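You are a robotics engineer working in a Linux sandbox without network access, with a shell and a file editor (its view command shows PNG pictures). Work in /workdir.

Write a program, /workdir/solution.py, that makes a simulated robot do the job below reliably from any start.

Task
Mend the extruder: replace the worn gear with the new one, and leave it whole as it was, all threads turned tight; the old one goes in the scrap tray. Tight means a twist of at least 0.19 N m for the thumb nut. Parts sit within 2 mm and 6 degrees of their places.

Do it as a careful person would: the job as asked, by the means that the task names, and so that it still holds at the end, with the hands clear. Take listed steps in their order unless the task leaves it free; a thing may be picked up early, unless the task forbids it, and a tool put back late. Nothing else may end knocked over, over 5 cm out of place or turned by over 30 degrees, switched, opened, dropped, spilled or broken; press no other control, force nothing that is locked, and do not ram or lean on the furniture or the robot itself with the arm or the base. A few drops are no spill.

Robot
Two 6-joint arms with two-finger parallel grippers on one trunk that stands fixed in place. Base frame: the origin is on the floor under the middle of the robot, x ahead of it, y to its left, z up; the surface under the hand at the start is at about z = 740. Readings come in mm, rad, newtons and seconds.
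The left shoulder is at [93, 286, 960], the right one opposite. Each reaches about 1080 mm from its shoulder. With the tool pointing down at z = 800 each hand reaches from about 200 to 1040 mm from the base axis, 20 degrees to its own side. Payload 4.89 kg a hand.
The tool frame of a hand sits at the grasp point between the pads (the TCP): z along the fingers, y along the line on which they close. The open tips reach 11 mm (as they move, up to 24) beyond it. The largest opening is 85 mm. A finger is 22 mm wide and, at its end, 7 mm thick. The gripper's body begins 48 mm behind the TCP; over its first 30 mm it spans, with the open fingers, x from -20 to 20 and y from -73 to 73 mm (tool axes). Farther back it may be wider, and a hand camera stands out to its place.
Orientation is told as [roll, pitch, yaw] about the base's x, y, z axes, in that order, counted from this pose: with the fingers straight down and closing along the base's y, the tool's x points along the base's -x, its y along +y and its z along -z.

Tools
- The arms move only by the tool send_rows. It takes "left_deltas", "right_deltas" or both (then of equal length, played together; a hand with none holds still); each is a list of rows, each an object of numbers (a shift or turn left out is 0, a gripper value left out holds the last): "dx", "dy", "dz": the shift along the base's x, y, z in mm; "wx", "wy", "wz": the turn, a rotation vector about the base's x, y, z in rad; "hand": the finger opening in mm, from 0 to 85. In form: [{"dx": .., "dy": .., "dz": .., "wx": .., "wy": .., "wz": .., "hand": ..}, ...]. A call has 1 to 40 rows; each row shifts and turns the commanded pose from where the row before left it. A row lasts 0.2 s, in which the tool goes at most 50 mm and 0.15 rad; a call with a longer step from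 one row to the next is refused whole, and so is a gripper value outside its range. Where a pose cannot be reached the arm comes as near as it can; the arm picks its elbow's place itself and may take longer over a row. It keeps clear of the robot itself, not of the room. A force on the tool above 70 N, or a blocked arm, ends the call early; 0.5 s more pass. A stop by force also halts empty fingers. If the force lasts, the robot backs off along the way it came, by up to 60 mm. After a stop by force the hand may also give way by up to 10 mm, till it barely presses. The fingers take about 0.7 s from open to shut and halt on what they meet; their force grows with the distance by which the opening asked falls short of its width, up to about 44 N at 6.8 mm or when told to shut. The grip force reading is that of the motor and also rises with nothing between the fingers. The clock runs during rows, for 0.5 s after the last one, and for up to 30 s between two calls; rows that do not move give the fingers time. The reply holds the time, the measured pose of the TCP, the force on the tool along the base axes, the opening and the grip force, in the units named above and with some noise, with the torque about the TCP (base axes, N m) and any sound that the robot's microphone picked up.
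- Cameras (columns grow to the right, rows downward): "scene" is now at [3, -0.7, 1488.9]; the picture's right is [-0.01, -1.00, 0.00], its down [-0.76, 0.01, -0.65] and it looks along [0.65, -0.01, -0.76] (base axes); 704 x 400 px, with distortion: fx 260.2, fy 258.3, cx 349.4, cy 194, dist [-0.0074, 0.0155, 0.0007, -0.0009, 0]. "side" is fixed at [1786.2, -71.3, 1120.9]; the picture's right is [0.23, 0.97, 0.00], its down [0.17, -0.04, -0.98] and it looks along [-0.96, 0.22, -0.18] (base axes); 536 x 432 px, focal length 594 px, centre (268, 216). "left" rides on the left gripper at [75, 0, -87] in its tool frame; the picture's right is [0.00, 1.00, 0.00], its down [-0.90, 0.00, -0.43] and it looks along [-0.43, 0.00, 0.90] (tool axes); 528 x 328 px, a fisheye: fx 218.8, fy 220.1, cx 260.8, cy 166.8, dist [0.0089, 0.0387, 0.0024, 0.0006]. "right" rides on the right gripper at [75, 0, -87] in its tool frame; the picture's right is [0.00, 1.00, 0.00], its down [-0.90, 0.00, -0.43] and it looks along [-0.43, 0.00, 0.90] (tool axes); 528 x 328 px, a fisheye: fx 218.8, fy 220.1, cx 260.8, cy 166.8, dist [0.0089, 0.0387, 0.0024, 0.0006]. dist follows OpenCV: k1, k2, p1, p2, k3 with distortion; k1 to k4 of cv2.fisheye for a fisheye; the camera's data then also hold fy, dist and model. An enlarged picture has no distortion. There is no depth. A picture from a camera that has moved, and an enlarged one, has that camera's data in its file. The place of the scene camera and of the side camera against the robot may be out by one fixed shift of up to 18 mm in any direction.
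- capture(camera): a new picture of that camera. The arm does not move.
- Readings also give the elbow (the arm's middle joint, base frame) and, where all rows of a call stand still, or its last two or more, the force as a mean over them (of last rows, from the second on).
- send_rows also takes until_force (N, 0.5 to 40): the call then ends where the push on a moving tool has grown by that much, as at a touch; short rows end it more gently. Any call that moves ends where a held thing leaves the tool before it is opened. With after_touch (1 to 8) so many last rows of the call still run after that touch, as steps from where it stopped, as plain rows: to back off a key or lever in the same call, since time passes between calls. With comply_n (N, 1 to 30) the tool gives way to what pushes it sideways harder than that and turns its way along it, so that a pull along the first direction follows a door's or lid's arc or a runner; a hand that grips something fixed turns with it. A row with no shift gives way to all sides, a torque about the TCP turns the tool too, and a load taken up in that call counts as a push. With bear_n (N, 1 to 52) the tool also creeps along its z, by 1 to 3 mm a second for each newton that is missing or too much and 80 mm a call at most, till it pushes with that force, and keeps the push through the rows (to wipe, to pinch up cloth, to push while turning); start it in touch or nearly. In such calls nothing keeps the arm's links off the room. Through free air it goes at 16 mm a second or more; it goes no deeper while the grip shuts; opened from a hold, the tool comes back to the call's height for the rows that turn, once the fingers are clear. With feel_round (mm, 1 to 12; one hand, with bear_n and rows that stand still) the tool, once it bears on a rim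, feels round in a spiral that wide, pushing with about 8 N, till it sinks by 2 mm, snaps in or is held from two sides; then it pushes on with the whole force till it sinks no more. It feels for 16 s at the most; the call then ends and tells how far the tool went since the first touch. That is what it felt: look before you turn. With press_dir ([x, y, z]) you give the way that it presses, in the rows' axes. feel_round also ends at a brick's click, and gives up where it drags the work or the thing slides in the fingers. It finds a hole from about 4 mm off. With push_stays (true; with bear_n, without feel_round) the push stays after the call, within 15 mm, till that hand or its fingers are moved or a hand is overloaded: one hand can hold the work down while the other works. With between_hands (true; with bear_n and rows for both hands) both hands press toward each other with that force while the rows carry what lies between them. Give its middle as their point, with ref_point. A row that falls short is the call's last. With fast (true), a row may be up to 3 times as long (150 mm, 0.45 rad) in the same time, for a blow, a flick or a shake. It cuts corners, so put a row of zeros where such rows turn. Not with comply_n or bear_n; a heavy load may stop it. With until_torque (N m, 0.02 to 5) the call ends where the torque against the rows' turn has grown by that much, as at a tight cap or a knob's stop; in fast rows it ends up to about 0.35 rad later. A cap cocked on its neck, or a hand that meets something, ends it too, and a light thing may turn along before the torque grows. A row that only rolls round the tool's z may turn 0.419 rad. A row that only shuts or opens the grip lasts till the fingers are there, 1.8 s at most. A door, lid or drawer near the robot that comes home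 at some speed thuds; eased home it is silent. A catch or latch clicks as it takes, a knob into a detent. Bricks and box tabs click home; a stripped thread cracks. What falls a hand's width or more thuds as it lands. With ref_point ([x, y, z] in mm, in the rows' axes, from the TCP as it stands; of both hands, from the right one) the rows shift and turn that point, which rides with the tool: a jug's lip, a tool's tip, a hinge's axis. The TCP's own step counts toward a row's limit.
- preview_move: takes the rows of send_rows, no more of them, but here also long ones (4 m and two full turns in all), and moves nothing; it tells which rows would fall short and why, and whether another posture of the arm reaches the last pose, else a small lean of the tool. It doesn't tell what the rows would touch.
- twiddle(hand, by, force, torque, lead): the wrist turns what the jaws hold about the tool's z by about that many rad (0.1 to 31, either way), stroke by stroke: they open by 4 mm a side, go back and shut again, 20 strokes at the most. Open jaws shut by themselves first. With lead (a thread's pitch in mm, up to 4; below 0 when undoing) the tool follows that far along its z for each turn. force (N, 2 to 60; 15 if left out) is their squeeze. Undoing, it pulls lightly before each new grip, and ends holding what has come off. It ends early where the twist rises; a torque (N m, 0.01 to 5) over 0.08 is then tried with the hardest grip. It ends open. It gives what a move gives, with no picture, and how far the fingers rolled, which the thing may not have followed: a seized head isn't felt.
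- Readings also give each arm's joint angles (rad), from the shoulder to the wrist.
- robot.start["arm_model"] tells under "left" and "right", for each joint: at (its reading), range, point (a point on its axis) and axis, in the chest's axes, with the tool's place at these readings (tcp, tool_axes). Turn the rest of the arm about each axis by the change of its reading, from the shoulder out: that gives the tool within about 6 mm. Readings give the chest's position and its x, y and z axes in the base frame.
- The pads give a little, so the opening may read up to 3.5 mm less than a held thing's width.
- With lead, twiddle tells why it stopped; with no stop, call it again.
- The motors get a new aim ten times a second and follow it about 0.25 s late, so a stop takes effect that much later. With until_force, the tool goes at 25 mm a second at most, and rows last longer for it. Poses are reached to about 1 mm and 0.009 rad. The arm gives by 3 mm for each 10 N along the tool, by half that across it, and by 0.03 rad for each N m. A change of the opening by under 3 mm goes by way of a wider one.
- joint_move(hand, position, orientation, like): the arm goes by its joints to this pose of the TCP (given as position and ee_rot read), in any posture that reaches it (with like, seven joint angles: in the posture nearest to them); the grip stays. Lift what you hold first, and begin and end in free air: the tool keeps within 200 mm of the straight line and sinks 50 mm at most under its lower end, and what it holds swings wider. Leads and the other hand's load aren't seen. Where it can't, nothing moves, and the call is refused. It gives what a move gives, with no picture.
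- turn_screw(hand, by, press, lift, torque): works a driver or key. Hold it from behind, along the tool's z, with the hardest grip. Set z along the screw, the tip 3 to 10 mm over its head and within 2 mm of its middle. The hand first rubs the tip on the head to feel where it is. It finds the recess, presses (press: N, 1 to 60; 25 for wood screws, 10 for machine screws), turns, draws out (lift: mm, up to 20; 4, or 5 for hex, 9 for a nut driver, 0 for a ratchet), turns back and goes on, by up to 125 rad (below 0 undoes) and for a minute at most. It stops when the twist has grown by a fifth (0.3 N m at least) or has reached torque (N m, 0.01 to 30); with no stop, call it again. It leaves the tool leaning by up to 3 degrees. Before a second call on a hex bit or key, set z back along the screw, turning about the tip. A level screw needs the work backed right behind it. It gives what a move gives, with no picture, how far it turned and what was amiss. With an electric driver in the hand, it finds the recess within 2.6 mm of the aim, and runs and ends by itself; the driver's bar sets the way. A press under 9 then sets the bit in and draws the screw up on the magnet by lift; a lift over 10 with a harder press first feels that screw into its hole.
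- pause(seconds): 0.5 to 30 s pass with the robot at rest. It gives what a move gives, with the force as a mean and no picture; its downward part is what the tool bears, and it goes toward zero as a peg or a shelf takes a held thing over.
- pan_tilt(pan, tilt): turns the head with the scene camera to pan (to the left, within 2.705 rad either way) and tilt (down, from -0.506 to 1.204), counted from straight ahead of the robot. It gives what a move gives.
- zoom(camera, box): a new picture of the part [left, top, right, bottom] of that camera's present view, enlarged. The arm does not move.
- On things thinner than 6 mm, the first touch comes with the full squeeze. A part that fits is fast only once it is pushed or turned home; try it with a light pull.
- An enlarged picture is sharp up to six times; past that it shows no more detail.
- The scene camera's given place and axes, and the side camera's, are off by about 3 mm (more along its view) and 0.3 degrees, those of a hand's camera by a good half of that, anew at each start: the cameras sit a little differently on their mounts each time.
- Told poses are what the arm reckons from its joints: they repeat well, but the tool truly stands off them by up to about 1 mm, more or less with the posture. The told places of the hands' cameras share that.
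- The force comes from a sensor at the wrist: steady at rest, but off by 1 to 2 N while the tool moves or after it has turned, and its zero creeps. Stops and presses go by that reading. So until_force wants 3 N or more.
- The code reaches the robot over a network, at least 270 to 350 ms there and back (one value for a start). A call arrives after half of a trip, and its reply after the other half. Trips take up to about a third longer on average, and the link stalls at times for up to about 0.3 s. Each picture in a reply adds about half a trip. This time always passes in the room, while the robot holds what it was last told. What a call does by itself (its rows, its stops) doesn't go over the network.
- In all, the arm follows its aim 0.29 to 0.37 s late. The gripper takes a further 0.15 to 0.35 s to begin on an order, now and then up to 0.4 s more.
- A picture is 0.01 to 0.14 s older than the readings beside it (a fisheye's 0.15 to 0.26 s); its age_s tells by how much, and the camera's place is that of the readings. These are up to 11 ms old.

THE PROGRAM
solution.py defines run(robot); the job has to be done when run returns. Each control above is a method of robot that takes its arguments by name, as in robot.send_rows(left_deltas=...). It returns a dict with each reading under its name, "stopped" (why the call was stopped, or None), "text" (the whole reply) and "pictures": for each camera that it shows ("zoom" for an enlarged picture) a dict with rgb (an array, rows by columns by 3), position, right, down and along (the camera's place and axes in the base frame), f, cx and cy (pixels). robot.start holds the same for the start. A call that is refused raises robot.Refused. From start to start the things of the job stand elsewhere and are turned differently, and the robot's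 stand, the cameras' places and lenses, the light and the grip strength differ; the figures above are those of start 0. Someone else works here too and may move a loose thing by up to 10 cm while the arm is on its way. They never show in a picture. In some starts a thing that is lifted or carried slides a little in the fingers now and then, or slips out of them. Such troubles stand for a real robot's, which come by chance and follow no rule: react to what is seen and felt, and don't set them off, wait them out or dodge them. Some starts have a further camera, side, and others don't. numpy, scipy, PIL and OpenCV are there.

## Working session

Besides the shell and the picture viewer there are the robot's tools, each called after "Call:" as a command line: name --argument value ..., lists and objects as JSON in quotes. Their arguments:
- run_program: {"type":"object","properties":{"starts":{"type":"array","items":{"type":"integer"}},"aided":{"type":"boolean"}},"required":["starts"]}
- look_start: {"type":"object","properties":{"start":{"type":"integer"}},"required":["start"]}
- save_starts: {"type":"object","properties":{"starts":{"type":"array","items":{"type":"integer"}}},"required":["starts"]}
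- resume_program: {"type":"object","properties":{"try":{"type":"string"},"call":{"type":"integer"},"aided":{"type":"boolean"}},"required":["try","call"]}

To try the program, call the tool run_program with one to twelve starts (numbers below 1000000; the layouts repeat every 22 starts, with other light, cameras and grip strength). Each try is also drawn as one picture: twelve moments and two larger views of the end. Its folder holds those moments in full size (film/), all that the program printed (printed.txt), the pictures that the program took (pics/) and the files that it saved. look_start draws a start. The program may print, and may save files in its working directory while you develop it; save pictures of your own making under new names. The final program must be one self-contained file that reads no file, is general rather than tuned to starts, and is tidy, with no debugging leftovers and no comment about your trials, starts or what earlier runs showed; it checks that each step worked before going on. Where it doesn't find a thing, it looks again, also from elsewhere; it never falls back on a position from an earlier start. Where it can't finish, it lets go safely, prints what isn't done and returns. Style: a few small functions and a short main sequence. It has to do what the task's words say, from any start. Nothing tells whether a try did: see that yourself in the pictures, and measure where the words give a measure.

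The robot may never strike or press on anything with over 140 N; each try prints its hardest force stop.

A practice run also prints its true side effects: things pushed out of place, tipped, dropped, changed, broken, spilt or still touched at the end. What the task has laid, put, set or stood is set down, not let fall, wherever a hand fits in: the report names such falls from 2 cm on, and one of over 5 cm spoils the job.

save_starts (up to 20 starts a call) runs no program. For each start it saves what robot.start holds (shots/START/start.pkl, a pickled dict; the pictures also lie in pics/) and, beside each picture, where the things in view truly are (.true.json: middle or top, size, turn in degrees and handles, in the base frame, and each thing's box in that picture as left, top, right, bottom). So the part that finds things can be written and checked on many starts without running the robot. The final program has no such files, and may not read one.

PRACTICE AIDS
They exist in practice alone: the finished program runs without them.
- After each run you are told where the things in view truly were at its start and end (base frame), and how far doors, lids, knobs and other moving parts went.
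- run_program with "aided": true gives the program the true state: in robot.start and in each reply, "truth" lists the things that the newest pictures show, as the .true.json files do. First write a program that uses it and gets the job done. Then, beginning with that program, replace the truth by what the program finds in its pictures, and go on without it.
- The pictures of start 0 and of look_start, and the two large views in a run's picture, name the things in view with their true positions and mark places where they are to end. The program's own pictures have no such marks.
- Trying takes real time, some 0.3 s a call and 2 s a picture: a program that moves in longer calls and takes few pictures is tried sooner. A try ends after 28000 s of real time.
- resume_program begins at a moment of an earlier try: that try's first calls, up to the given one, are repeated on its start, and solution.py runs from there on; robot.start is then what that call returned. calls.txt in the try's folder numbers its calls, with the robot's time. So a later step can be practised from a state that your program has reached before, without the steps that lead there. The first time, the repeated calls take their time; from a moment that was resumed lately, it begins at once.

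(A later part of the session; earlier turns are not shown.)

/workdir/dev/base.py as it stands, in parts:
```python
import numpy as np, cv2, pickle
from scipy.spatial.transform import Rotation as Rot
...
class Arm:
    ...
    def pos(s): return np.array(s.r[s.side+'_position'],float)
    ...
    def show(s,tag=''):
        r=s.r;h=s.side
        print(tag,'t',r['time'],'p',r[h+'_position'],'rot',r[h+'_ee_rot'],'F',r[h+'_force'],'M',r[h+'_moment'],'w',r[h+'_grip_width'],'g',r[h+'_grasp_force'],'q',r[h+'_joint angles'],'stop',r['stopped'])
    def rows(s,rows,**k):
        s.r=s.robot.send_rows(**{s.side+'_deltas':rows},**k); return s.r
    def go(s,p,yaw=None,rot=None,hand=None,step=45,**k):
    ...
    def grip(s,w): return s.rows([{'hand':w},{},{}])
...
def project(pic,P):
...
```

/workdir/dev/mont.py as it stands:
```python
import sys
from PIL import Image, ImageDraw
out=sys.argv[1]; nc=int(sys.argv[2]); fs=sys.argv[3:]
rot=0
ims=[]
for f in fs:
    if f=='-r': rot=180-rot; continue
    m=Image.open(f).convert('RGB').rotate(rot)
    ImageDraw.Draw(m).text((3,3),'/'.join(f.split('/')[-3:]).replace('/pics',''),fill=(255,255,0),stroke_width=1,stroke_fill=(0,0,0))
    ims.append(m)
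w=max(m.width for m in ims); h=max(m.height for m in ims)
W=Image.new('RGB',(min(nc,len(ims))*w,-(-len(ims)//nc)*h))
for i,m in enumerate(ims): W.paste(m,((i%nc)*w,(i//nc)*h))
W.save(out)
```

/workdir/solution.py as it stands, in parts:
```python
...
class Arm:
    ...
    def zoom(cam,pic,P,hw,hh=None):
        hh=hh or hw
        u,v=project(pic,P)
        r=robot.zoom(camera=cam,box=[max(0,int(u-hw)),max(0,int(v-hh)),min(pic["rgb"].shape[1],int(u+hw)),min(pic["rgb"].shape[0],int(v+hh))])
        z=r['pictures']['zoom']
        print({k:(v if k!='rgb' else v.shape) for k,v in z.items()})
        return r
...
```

View /workdir/pics/a.png

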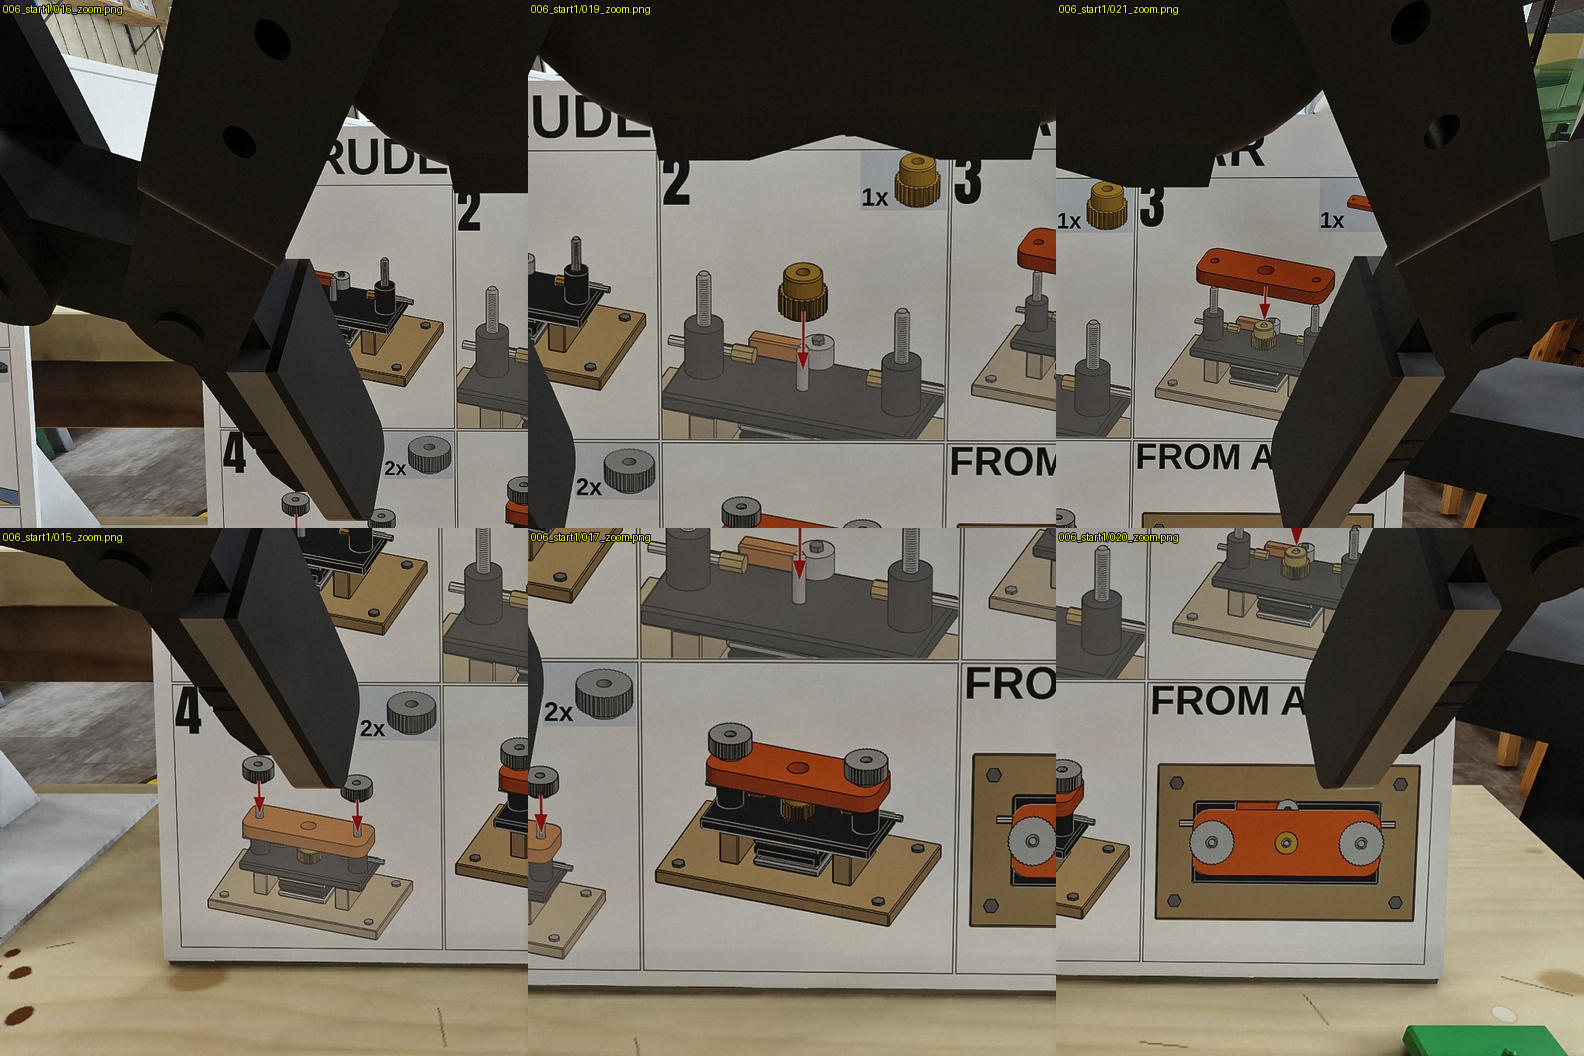

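View /workdir/pics/b.png

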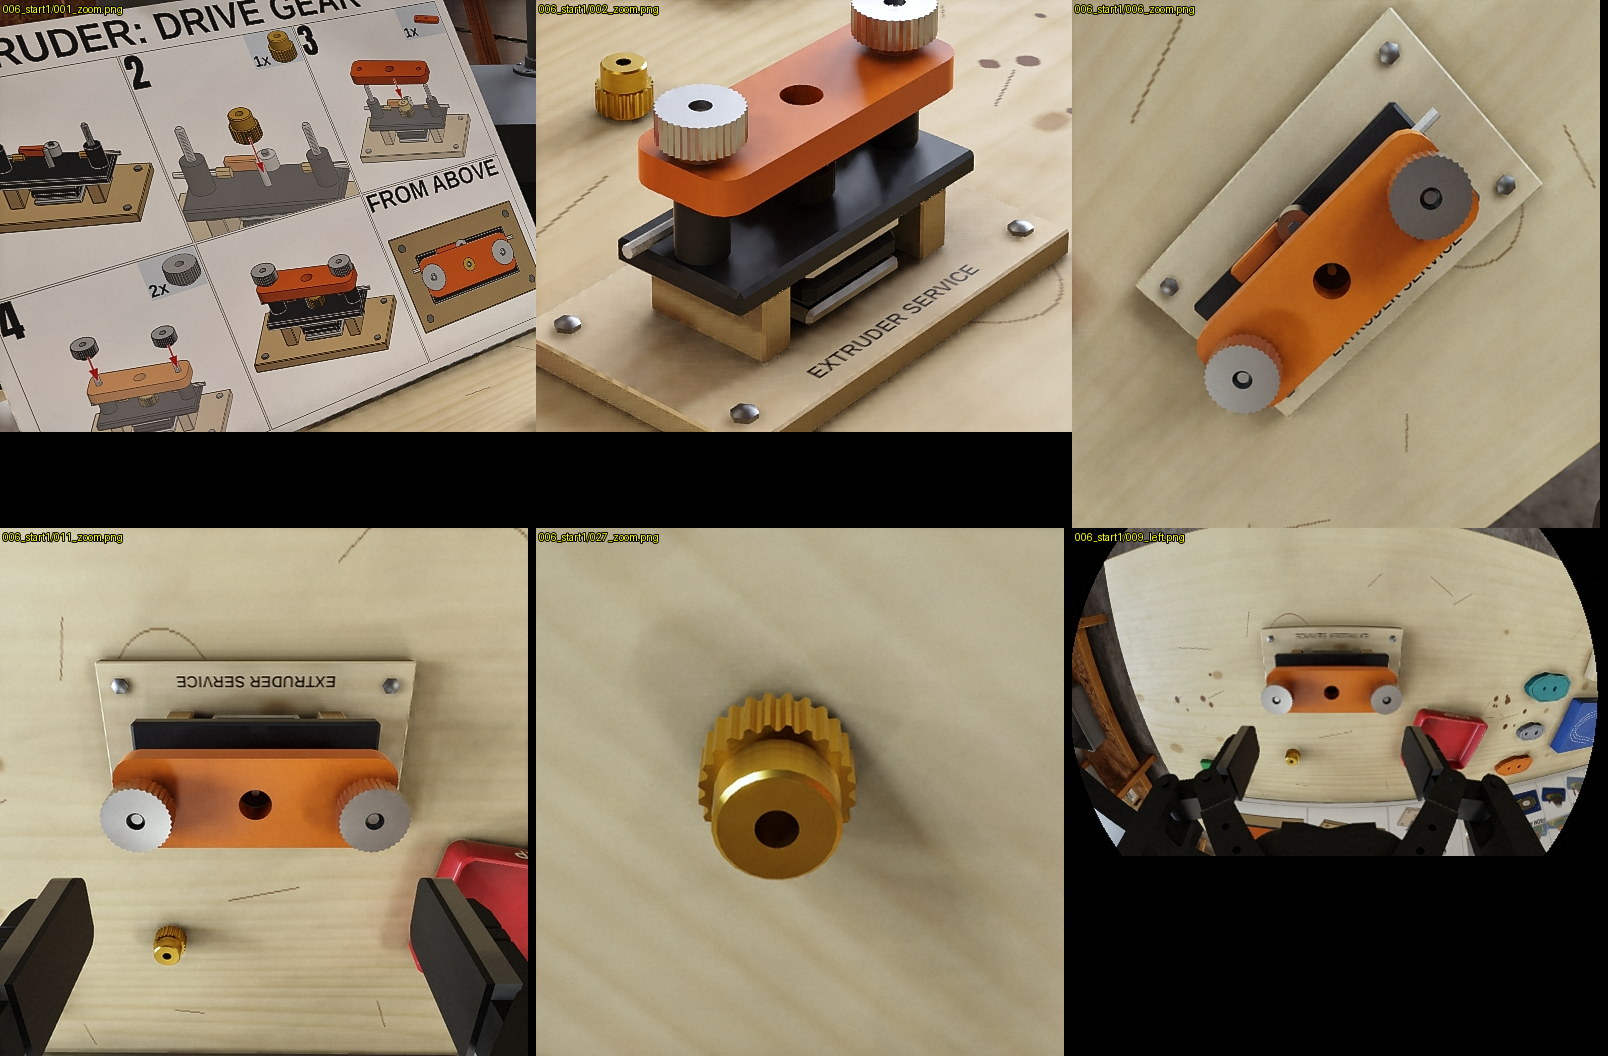

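```bash
cd /workdir && cat >> dev/base.py <<'E'
def camnow(pic0,r0,r,side):
    Ra=Rot.from_euler('xyz',r0[side+'_ee_rot']); Rb=Rot.from_euler('xyz',r[side+'_ee_rot']); D=Rb*Ra.inv()
    p=dict(pic0)
    for k in('right','down','along'): p[k]=D.apply(pic0[k])
    p['position']=D.apply(pic0['position']-np.array(r0[side+'_position']))+r[side+'_position']
    return p
def zoomat(A,P,rad,pic0=None):
    robot=A.robot
    if not hasattr(A,'pic0'):
        if A.side in robot.start.get('pictures',{}) and A.side+'_position' in robot.start: A.pic0=(robot.start['pictures'][A.side],robot.start)
        else: A.pic0=(robot.capture(camera=A.side)['pictures'][A.side],A.r)
    pic=camnow(*A.pic0,A.r,A.side)
    u,v=project(pic,P); h=max(rad*pic['f']/np.linalg.norm(np.array(P)-pic['position']),30)
    r=robot.zoom(camera=A.side,box=[max(0,int(u-h)),max(0,int(v-h)),min(528,int(u+h)),min(328,int(v+h))])
    LOG.append((r['pictures']['zoom'],{k:v for k,v in A.r.items() if k!='pictures'},r.get('truth')))
    pickle.dump(LOG,open('log.pkl','wb'))
    return r
LOG=[]
def tr(r,*names):
    print('   truth',[(t['name'],t['centre'],t['yaw'],t['tilt']) for t in r.get('truth',[]) if t['name'] in names])
def extra(r):
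    print('   |'+' | '.join(l for l in r['text'].split('\n') if not l.startswith(('left_','right_','chest','head','time','left joints','right joints'))))
E
cat dev/base.py > solution.py; cat >> solution.py <<'E'
def run(robot):
    L=Arm(robot,'left')
    c=np.array([830.85,38.9,810]); a=np.array([800.45,69.3,824]); b=np.array([861.25,8.5,824])
    L.go(a+[0,0,120],yaw=np.radians(90)); L.show()
    for yaw in (90,0,-90,-180):
        L.go(a+[0,0,45],yaw=np.radians(yaw)); L.show()
        zoomat(L,a,25)
    L.go(a+[0,0,45],yaw=np.radians(-45),hand=40); L.show()
    for i in range(3):
        L.rows([{}]); L.show('zero')
    for d in (.3,.3,.3,.3,.3,-.3,-.3,-.3,-.3,-.3,-.3):
        L.rows([{'dx':d,'dy':d,'dz':d}]); L.show(str(d))
    for i in range(3):
        L.go(a+[0,0,45],yaw=np.radians(-45)); L.show('go')
    L.go(a+[0,0,13],yaw=np.radians(-45),step=10); L.show('down')
    L.go(a+[0,0,13],yaw=np.radians(-45),step=10); L.show('down')
    zoomat(L,a,30)
    L.grip(23); L.show('grip'); tr(L.r,'thumb nut')
    zoomat(L,a,30)
    for i in range(4):
        L.r=robot.twiddle(hand='left',by=-6.28,force=30,torque=0.6,lead=-1.0); L.show('tw'); extra(L.r); tr(L.r,'thumb nut')
        r=zoomat(L,a,30); tr(r,'thumb nut')
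E
```

```text
(no output)
```

Call:
run_program --starts '[1]' --aided true

```text
start 1: the program ran to its end; ended at 189 s after 40 calls; force stops 0; side effects: none; picture: runs/007_start1/film.png
truly, at the start (base frame, mm): new gear middle [704.0, -11.0, 749.0], turned 80.0 degrees; extruder cover middle [831.0, 39.0, 804.0], turned 135.0 degrees; thumb nut middle [861.0, 8.0, 817.0], turned 135.0 degrees; thumb nut middle [800.0, 69.0, 817.0], turned 135.0 degrees; worn gear middle [831.0, 39.0, 787.0], turned 135.0 degrees; scrap top [869.0, -144.0, 744.0], turned 125.0 degrees; leaflet middle [615.0, -212.0, 873.0], turned 134.0 degrees; scrap tray middle [869.0, -144.0, 751.0], turned 125.0 degrees; spare part holder middle [583.0, 46.0, 750.0], turned 135.0 degrees; contour slice middle [946.0, -331.0, 745.0], turned 135.0 degrees
truly, at the end (base frame, mm): new gear middle [704.0, -11.0, 749.0], turned 80.0 degrees; extruder cover middle [831.0, 39.0, 804.0], turned 135.0 degrees; thumb nut middle [861.0, 8.0, 817.0], turned 135.0 degrees; thumb nut middle [800.0, 69.0, 821.0], turned 134.0 degrees; worn gear middle [831.0, 39.0, 787.0], turned 135.0 degrees; scrap top [869.0, -144.0, 744.0], turned 125.0 degrees; leaflet middle [615.0, -212.0, 873.0], turned 134.0 degrees; spare part holder middle [583.0, 46.0, 750.0], turned 135.0 degrees; scrap tray middle [869.0, -144.0, 751.0], turned 125.0 degrees; contour slice middle [1058.0, -217.0, 745.0], turned 135.0 degrees; contour slice middle [1001.0, -276.0, 745.0], turned 135.0 degrees; contour slice middle [946.0, -331.0, 745.0], turned 135.0 degrees
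 None
go t 44.0 p [801.0, 69.8, 869.1] rot [-0.004, -0.002, -0.787] F [2.2, -0.3, -1.3] M [0.0, 0.37, -0.05] w 40.4 g 0.0 q [0.276, 0.899, 0.0, 0.965, 1.864, 1.567, -0.511] stop None
down t 46.1 p [799.9, 69.6, 837.9] rot [0.005, -0.002, -0.78] F [2.4, -0.3, -1.4] M [0.04, 0.39, -0.02] w 40.4 g 0.1 q [0.279, 0.925, 0.0, 1.002, 1.932, 1.574, -0.501] stop None
down t 47.5 p [801.0, 69.6, 836.9] rot [0.005, -0.002, -0.789] F [2.3, -0.3, -1.4] M [0.03, 0.39, -0.02] w 40.4 g 0.0 q [0.279, 0.927, 0.0, 0.998, 1.93, 1.574, -0.511] stop None
grip t 50.0 p [800.8, 68.1, 837.3] rot [0.0, 0.004, -0.789] F [2.0, -0.9, -1.1] M [0.03, 0.37, -0.05] w 26.0 g 8.9 q [0.279, 0.934, 0.0, 0.986, 1.915, 1.573, -0.51] stop None
   truth [('thumb nut', [861.0, 8.0, 817.0], 135.0, 0), ('thumb nut', [800.0, 69.0, 817.0], 135.0, 0)]
tw t 77.9 p [800.0, 69.4, 838.1] rot [0.002, -0.004, 2.355] F [-4.6, 1.1, 3.8] M [-0.15, -0.74, 0.09] w 38.8 g 0.1 q [0.278, 0.929, 0.0, 0.991, 1.915, 1.571, 2.632] stop None
   |fingers rolled: -6.283 | strokes: 3
   truth [('thumb nut', [861.0, 8.0, 817.0], 135.0, 0), ('thumb nut', [800.0, 69.0, 818.0], 135.0, 0)]
   truth [('thumb nut', [861.0, 8.0, 817.0], 135.0, 0), ('thumb nut', [800.0, 69.0, 818.0], 135.0, 0)]
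tw t 114.2 p [799.9, 69.5, 839.2] rot [0.0, 0.005, 2.346] F [-4.5, 0.6, 3.7] M [-0.09, -0.72, 0.08] w 38.8 g 0.2 q [0.278, 0.923, 0.0, 1.002, 1.93, 1.567, 2.623] stop None
   |fingers rolled: -6.283 | strokes: 3
   truth [('thumb nut', [861.0, 8.0, 817.0], 135.0, 0), ('thumb nut', [800.0, 69.0, 819.0], 135.0, 0)]
   truth [('thumb nut', [861.0, 8.0, 817.0], 135.0, 0), ('thumb nut', [800.0, 69.0, 819.0], 135.0, 0)]
tw t 151.6 p [800.0, 69.2, 840.9] rot [-0.004, -0.002, 2.339] F [-4.5, 0.7, 3.6] M [-0.12, -0.73, 0.09] w 38.8 g 0.1 q [0.279, 0.923, 0.0, 0.995, 1.918, 1.574, 2.618] stop None
   |fingers rolled: -6.283 | strokes: 3
   truth [('thumb nut', [861.0, 8.0, 817.0], 135.0, 0), ('thumb nut', [800.0, 69.0, 820.0], 134.0, 0)]
   truth [('thumb nut', [861.0, 8.0, 817.0], 135.0, 0), ('thumb nut', [800.0, 69.0, 820.0], 134.0, 0)]
tw t 187.9 p [799.9, 69.7, 842.1] rot [0.005, -0.002, 2.333] F [-4.3, 0.5, 3.5] M [-0.09, -0.71, 0.08] w 38.8 g 0.0 q [0.278, 0.923, 0.0, 0.99, 1.909, 1.567, 2.609] stop None
   |fingers rolled: -6.283 | strokes: 3
   truth [('thumb nut', [861.0, 8.0, 817.0], 135.0, 0), ('thumb nut', [800.0, 69.0, 821.0], 134.0, 0)]
   truth [('thumb nut', [861.0, 8.0, 817.0], 135.0, 0), ('thumb nut', [800.0, 69.0, 821.0], 134.0, 0)]
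```

```bash
cd /workdir; head -22 runs/007_start1/printed.txt | cut -c1-200; ls runs/007_start1 runs/007_start1/pics; python3 dev/mont.py pics/a.png 4 $(ls runs/007_start1/pics/*zoom.png | sed -n '1,7p;10p')
```

```text
 t 3.5 p [800.3, 69.4, 943.1] rot [0.002, 0.004, 1.569] F [-2.9, 0.3, 2.7] M [-0.06, -0.5, 0.07] w 85.2 g 0.0 q [0.278, 0.852, 0.0, 0.859, 1.709, 1.567, 1.847] stop None
 t 5.1 p [800.8, 69.6, 869.8] rot [0.0, -0.005, 1.569] F [-3.2, 0.7, 3.1] M [-0.11, -0.51, 0.06] w 85.2 g 0.0 q [0.279, 0.901, 0.0, 0.96, 1.859, 1.576, 1.848] stop None
 t 9.3 p [800.9, 69.6, 868.5] rot [0.0, 0.002, 0.004] F [-0.1, 0.2, 0.5] M [-0.04, 0.0, 0.01] w 85.2 g 0.0 q [0.278, 0.902, 0.0, 0.962, 1.861, 1.571, 0.281] stop None
 t 13.5 p [800.9, 69.7, 868.6] rot [-0.002, 0.0, -1.569] F [3.7, -0.7, -2.5] M [0.08, 0.63, -0.05] w 85.2 g 0.1 q [0.278, 0.902, 0.0, 0.96, 1.859, 1.571, -1.292] stop None
 t 17.6 p [800.9, 69.7, 868.1] rot [-0.003, -0.002, -3.14] F [5.0, -0.6, -3.6] M [0.07, 0.86, -0.07] w 85.2 g 0.1 q [0.278, 0.902, 0.0, 0.96, 1.861, 1.574, -2.862] stop None
 t 22.7 p [800.8, 69.9, 870.2] rot [0.003, 0.003, -0.787] F [2.0, -0.2, -1.4] M [0.02, 0.34, -0.03] w 40.4 g 0.1 q [0.279, 0.901, 0.0, 0.958, 1.857, 1.576, -0.508] stop None
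zero t 23.9 p [800.8, 69.9, 870.2] rot [0.003, 0.003, -0.787] F [2.4, -0.1, -1.5] M [0.01, 0.4, -0.03] w 40.4 g 0.1 q [0.279, 0.901, 0.0, 0.958, 1.857, 1.576, -0.508] stop None
zero t 25.1 p [800.8, 69.9, 870.2] rot [0.003, 0.003, -0.787] F [2.0, -0.2, -1.5] M [0.02, 0.33, -0.03] w 40.4 g 0.1 q [0.279, 0.901, 0.0, 0.958, 1.857, 1.576, -0.508] stop None
zero t 26.3 p [800.8, 69.9, 870.2] rot [0.003, 0.003, -0.787] F [2.0, -0.3, -1.3] M [0.02, 0.34, -0.03] w 40.4 g 0.1 q [0.279, 0.901, 0.0, 0.958, 1.857, 1.576, -0.508] stop None
0.3 t 27.5 p [800.8, 69.9, 870.2] rot [0.003, 0.003, -0.787] F [2.2, -0.1, -1.4] M [-0.01, 0.36, -0.03] w 40.4 g 0.1 q [0.279, 0.901, 0.0, 0.958, 1.857, 1.576, -0.508] stop None
0.3 t 28.7 p [800.8, 69.9, 870.2] rot [0.003, 0.003, -0.787] F [1.9, -0.3, -1.6] M [0.02, 0.32, -0.03] w 40.4 g 0.1 q [0.279, 0.901, 0.0, 0.958, 1.857, 1.576, -0.508] stop None
0.3 t 29.9 p [801.8, 70.9, 871.2] rot [0.003, 0.003, -0.787] F [1.8, -0.2, -1.6] M [0.01, 0.29, -0.04] w 40.4 g 0.0 q [0.278, 0.902, 0.0, 0.955, 1.854, 1.576, -0.51] stop None
0.3 t 31.1 p [801.7, 70.8, 871.2] rot [0.003, 0.003, -0.787] F [2.0, -0.5, -1.5] M [0.05, 0.31, -0.04] w 40.4 g 0.1 q [0.278, 0.901, 0.0, 0.955, 1.854, 1.576, -0.51] stop None
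0.3 t 32.3 p [801.7, 70.8, 871.2] rot [0.003, 0.003, -0.787] F [1.9, -0.1, -1.3] M [0.0, 0.32, -0.04] w 40.4 g 0.0 q [0.278, 0.901, 0.0, 0.955, 1.854, 1.576, -0.51] stop None
-0.3 t 33.5 p [801.7, 70.8, 871.2] rot [0.003, 0.003, -0.787] F [1.7, -0.1, -1.4] M [0.0, 0.29, -0.04] w 40.4 g 0.1 q [0.278, 0.901, 0.0, 0.955, 1.854, 1.576, -0.51] stop None
-0.3 t 34.8 p [801.7, 70.8, 871.2] rot [0.003, 0.003, -0.787] F [1.8, -0.1, -1.4] M [0.0, 0.31, -0.04] w 40.4 g 0.1 q [0.278, 0.901, 0.0, 0.955, 1.854, 1.576, -0.51] stop None
-0.3 t 36.0 p [801.7, 70.8, 871.2] rot [0.003, 0.003, -0.787] F [1.8, 0.0, -1.4] M [-0.01, 0.31, -0.04] w 40.4 g 0.1 q [0.278, 0.901, 0.0, 0.955, 1.854, 1.576, -0.51] stop None
-0.3 t 37.3 p [800.8, 69.8, 870.1] rot [0.003, 0.003, -0.787] F [2.1, -0.2, -1.6] M [0.02, 0.35, -0.02] w 40.4 g 0.1 q [0.279, 0.901, 0.0, 0.958, 1.857, 1.576, -0.508] stop None
-0.3 t 38.5 p [800.9, 69.9, 870.1] rot [0.003, 0.003, -0.787] F [2.0, -0.3, -1.5] M [0.03, 0.33, -0.02] w 40.4 g 0.1 q [0.279, 0.901, 0.0, 0.958, 1.857, 1.576, -0.508] stop None
-0.3 t 39.7 p [800.9, 69.9, 870.1] rot [0.003, 0.003, -0.787] F [2.0, -0.5, -1.6] M [0.05, 0.34, -0.03] w 40.4 g 0.0 q [0.279, 0.901, 0.0, 0.958, 1.857, 1.576, -0.508] stop None
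go t 41.1 p [799.7, 68.7, 869.1] rot [0.003, 0.003, -0.787] F [2.6, -0.4, -1.6] M [0.02, 0.43, -0.04] w 40.4 g 0.0 q [0.281, 0.901, 0.0, 0.962, 1.861, 1.576, -0.506] stop None
go t 42.6 p [800.7, 68.9, 868.0] rot [-0.004, -0.002, -0.787] F [2.0, -0.3, -1.4] M [0.0, 0.35, -0.03] w 40.4 g 0.1 q [0.278, 0.902, 0.0, 0.963, 1.866, 1.567, -0.51] stop None
runs/007_start1:
calls.txt
film
film.png
log.pkl
pics
printed.txt
solution.py

runs/007_start1/pics:
000_left.json
000_left.png
000_right.json
000_right.png
000_scene.json
000_scene.png
000_side.json
000_side.png
004_zoom.json
004_zoom.png
006_zoom.json
006_zoom.png
009_zoom.json
009_zoom.png
011_zoom.json
011_zoom.png
037_zoom.json
037_zoom.png
039_zoom.json
039_zoom.png
042_zoom.json
042_zoom.png
045_zoom.json
045_zoom.png
048_zoom.json
048_zoom.png
051_zoom.json
051_zoom.png
```

View /workdir/pics/a.png

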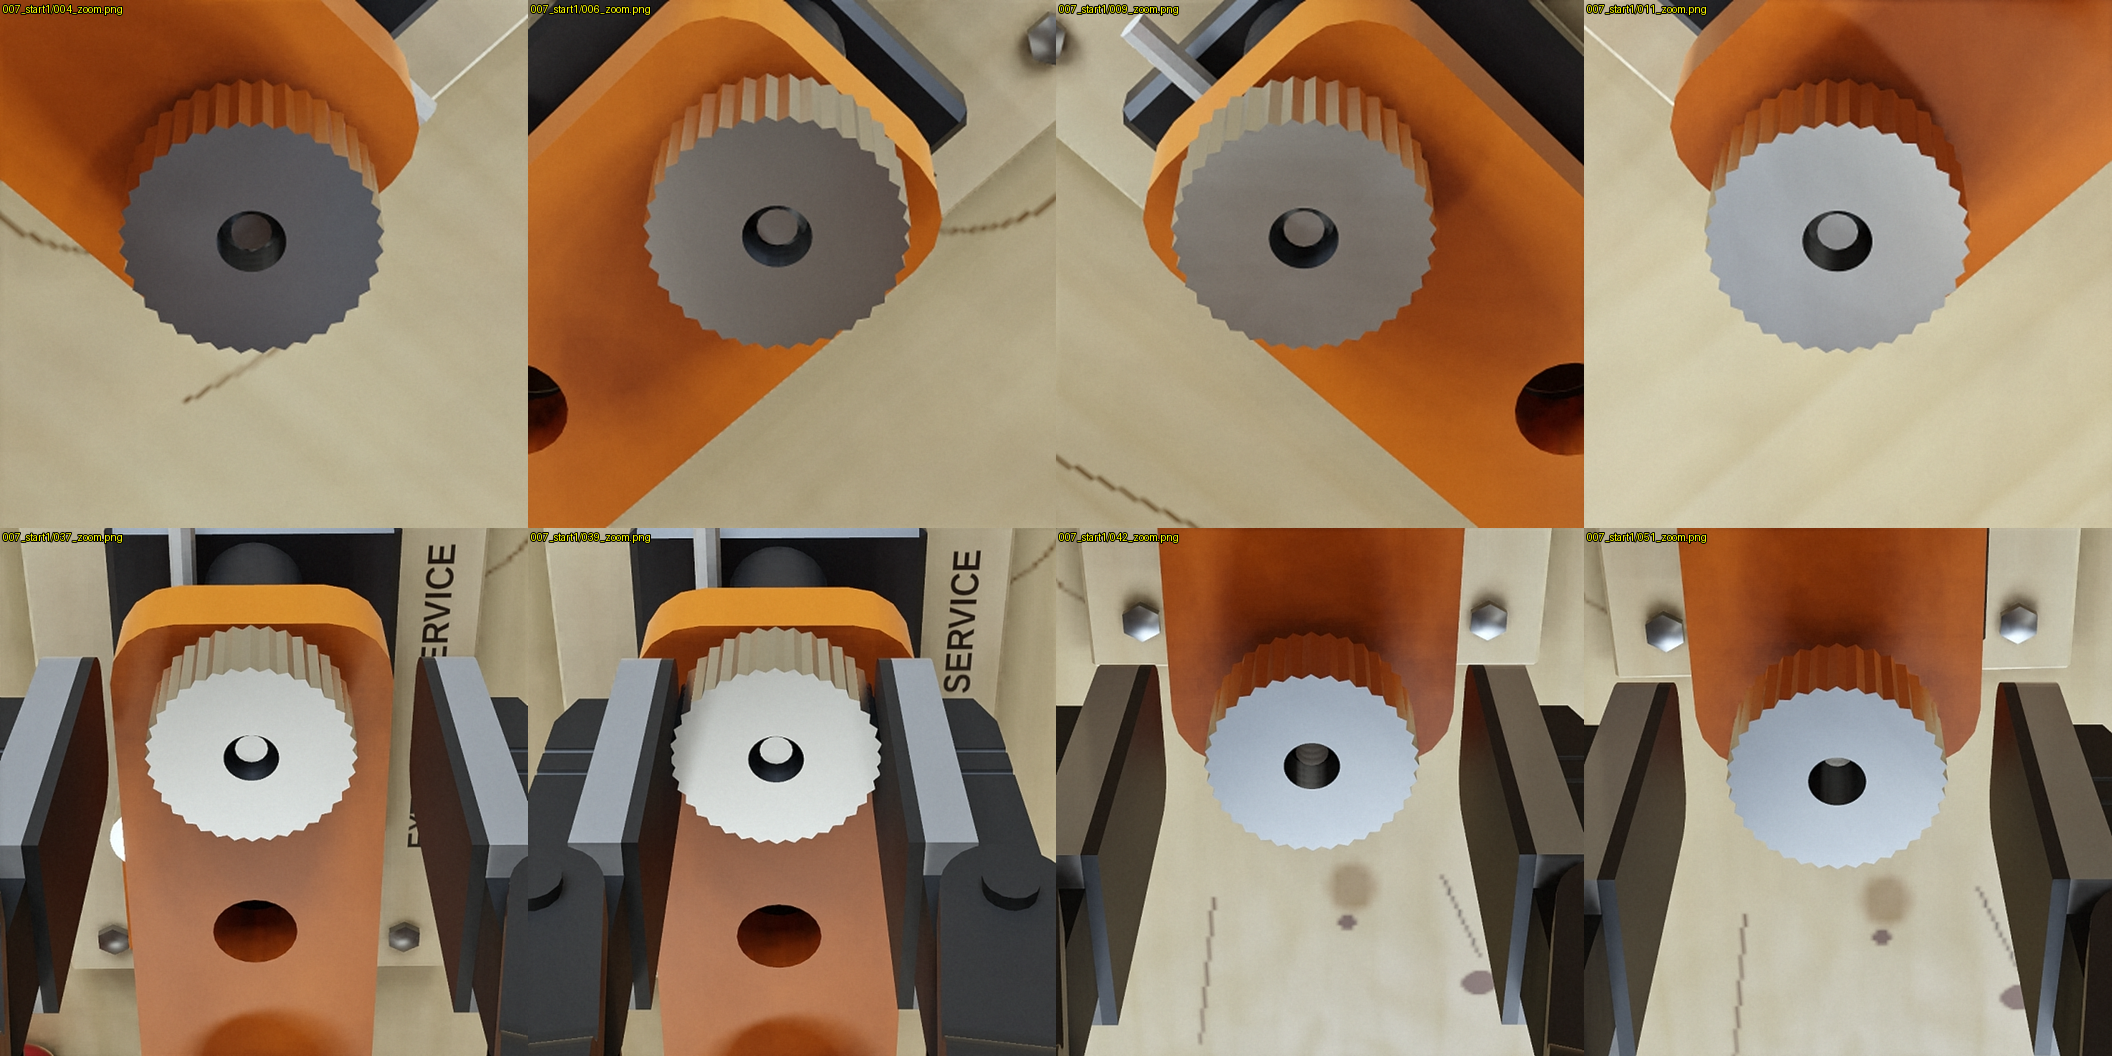

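```bash
cd /workdir && sed -i "s/print(tag,'t',r\['time'\]/print(tag,'rt %.0f'%(time.time()-T0),'t',r['time']/; s/^import numpy as np, cv2, pickle/import numpy as np, cv2, pickle, time\nT0=time.time()/" dev/base.py
cat dev/base.py > solution.py; cat >> solution.py <<'E'
def run(robot):
    L=Arm(robot,'left')
    c=np.array([830.85,38.9,810]); a=np.array([800.45,69.3,824]); b=np.array([861.25,8.5,824])
    L.show()
    for i in range(3):
        L.r=robot.twiddle(hand='left',by=-31,lead=-1.0); L.show('tw'); extra(L.r); tr(L.r,'thumb nut')
        if L.width<30: break
    r=zoomat(L,L.pos-[0,0,13],30); tr(r,'thumb nut')
    L.rows([{'dz':3}]*5,until_force=6); L.show('lift'); extra(L.r); tr(L.r,'thumb nut')
    L.rows([{'dz':15}]*2); L.show('lift')
    r=zoomat(L,L.pos-[0,0,25],45); tr(r,'thumb nut')
    rng=np.random.default_rng(0)
    cmd=L.pos.copy(); D=[]
    for i in range(60):
        d=np.round(rng.uniform(-1,1,3)*(6 if i<30 else 1.2),2)
        if i>=45: d[2]=5*(-1)**i
        p0=L.pos; cmd+=d
        n=1 if i<15 else 3
        L.rows([dict(dx=d[0]/n,dy=d[1]/n,dz=d[2]/n)]*n+[{}])
        print(d,np.round(L.pos-p0,1),np.round(L.pos-cmd,2),L.pos,L.r['left_ee_rot'])
    L.show()
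E
```

```text
(no output)
```

Call:
resume_program --try "007_start1" --call 39 --aided true

```text
start 1: the program ran to its end; ended at 379 s after 67 calls; force stops 0; side effects: ex nut2 is still touched; picture: runs/008_start1/film.png
truly, at the start (base frame, mm): new gear middle [704.0, -11.0, 749.0], turned 80.0 degrees; extruder cover middle [831.0, 39.0, 804.0], turned 135.0 degrees; thumb nut middle [861.0, 8.0, 817.0], turned 135.0 degrees; thumb nut middle [800.0, 69.0, 817.0], turned 135.0 degrees; worn gear middle [831.0, 39.0, 787.0], turned 135.0 degrees; scrap top [869.0, -144.0, 744.0], turned 125.0 degrees; leaflet middle [615.0, -212.0, 873.0], turned 134.0 degrees; scrap tray middle [869.0, -144.0, 751.0], turned 125.0 degrees; spare part holder middle [583.0, 46.0, 750.0], turned 135.0 degrees; contour slice middle [946.0, -331.0, 745.0], turned 135.0 degrees
truly, at the end (base frame, mm): new gear middle [704.0, -11.0, 749.0], turned 80.0 degrees; extruder cover middle [831.0, 39.0, 804.0], turned 135.0 degrees; thumb nut middle [861.0, 8.0, 817.0], turned 135.0 degrees; thumb nut middle [810.0, 91.0, 875.0], turned -46.0 degrees; worn gear middle [831.0, 39.0, 787.0], turned 135.0 degrees; scrap top [869.0, -144.0, 744.0], turned 125.0 degrees; leaflet middle [615.0, -212.0, 873.0], turned 134.0 degrees; spare part holder middle [583.0, 46.0, 750.0], turned 135.0 degrees; scrap tray middle [869.0, -144.0, 751.0], turned 125.0 degrees; contour slice middle [1058.0, -217.0, 745.0], turned 135.0 degrees; contour slice middle [1001.0, -276.0, 745.0], turned 135.0 degrees; contour slice middle [946.0, -331.0, 745.0], turned 135.0 degrees
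] [806.1  88.4 903.9] [-0.011, 0.007, 2.333]
[-1.13  0.53 -1.16] [-1.2  0.2 -1.2] [ 0.12 -0.31 -0.22] [804.9  88.6 902.7] [-0.011, 0.007, 2.333]
[0.62 0.03 1.03] [0.3 0.2 1.1] [-0.2  -0.14 -0.15] [805.2  88.8 903.8] [-0.011, 0.007, 2.333]
[-1.04  0.82 -1.04] [-1.   1.3 -0.7] [-0.16  0.34  0.19] [804.2  90.1 903.1] [-0.011, 0.007, 2.333]
[-0.37 -0.17  1.12] [ 0.2 -0.2  0.9] [ 0.41  0.31 -0.03] [804.4  89.9 904. ] [-0.011, 0.007, 2.333]
[ 0.15 -0.58 -0.62] [-0.1 -1.1 -0.2] [ 0.16 -0.21  0.39] [804.3  88.8 903.8] [-0.011, 0.007, 2.333]
[ 0.93 -0.66 -0.9 ] [ 1.2  0.1 -1. ] [0.43 0.55 0.29] [805.5  88.9 902.8] [-0.011, 0.007, 2.333]
[-0.51  0.21  0.13] [-1.3  0.  -0.2] [-0.36  0.34 -0.04] [804.2  88.9 902.6] [-0.011, 0.007, 2.333]
[ 0.74  0.15 -0.51] [ 0.9  0.  -0.6] [-0.2   0.19 -0.13] [805.1  88.9 902. ] [-0.011, 0.007, 2.333]
[-0.21  0.76 -5.  ] [ 0.1  1.1 -5.4] [ 0.11  0.53 -0.53] [805.2  90.  896.6] [-0.011, 0.007, 2.333]
[ 1.1  -0.31  5.  ] [ 0.7 -0.2  5.4] [-0.29  0.64 -0.13] [805.9  89.8 902. ] [-0.011, 0.007, 2.333]
[ 0.23  0.84 -5.  ] [ 0.   1.  -4.6] [-0.52  0.8   0.27] [805.9  90.8 897.4] [-0.011, 0.007, 2.333]
[-0.22  0.98  5.  ] [0.1 0.  4.8] [-0.2  -0.18  0.07] [806.   90.8 902.2] [-0.011, 0.007, 2.333]
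[ 0.77 -0.2  -5.  ] [ 1.1  0.  -5.6] [ 0.13  0.02 -0.53] [807.1  90.8 896.6] [-0.011, 0.007, 2.333]
[-1.18 -0.32  5.  ] [-1.   0.   5.1] [ 0.31  0.34 -0.43] [806.1  90.8 901.7] [-0.011, 0.007, 2.333]
[ 0.37 -0.54 -5.  ] [-0.1 -0.8 -4.8] [-0.16  0.08 -0.23] [806.   90.  896.9] [-0.011, 0.007, 2.333]
[ 1.07 -0.9   5.  ] [ 1.  -0.9  4.9] [-0.23  0.08 -0.33] [807.   89.1 901.8] [-0.011, 0.007, 2.333]
[-1.06 -0.29 -5.  ] [-0.7 -0.1 -4.4] [0.13 0.27 0.27] [806.3  89.  897.4] [-0.011, 0.007, 2.333]
[-0.03  1.14  5.  ] [-0.1  1.3  5. ] [0.06 0.43 0.27] [806.2  90.3 902.4] [-0.011, 0.007, 2.333]
[-0.46 -0.55 -5.  ] [-0.9 -1.2 -5.6] [-0.38 -0.22 -0.33] [805.3  89.1 896.8] [-0.011, 0.007, 2.333]
[0.92 0.03 5.  ] [ 1.1 -0.2  5. ] [-0.2  -0.45 -0.33] [806.4  88.9 901.8] [-0.011, 0.007, 2.333]
[ 1.19 -0.44 -5.  ] [ 0.9  0.1 -5. ] [-0.49  0.09 -0.33] [807.3  89.  896.8] [-0.011, 0.007, 2.333]
[0.91 0.75 5.  ] [1.3 1.  4.9] [-0.1   0.34 -0.43] [808.6  90.  901.7] [-0.011, 0.007, 2.333]
[ 1.1   1.02 -5.  ] [ 1.2  0.9 -4.8] [ 0.    0.22 -0.23] [809.8  90.9 896.9] [-0.011, 0.007, 2.333]
 rt 523 t 378.4 p [809.8, 90.9, 896.9] rot [-0.011, 0.007, 2.333] F [-0.2, -0.4, 0.1] M [0.04, -0.03, 0.02] w 26.0 g 43.2 q [0.251, 0.871, 0.0, 0.948, 1.829, 1.576, 2.583] stop None
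```

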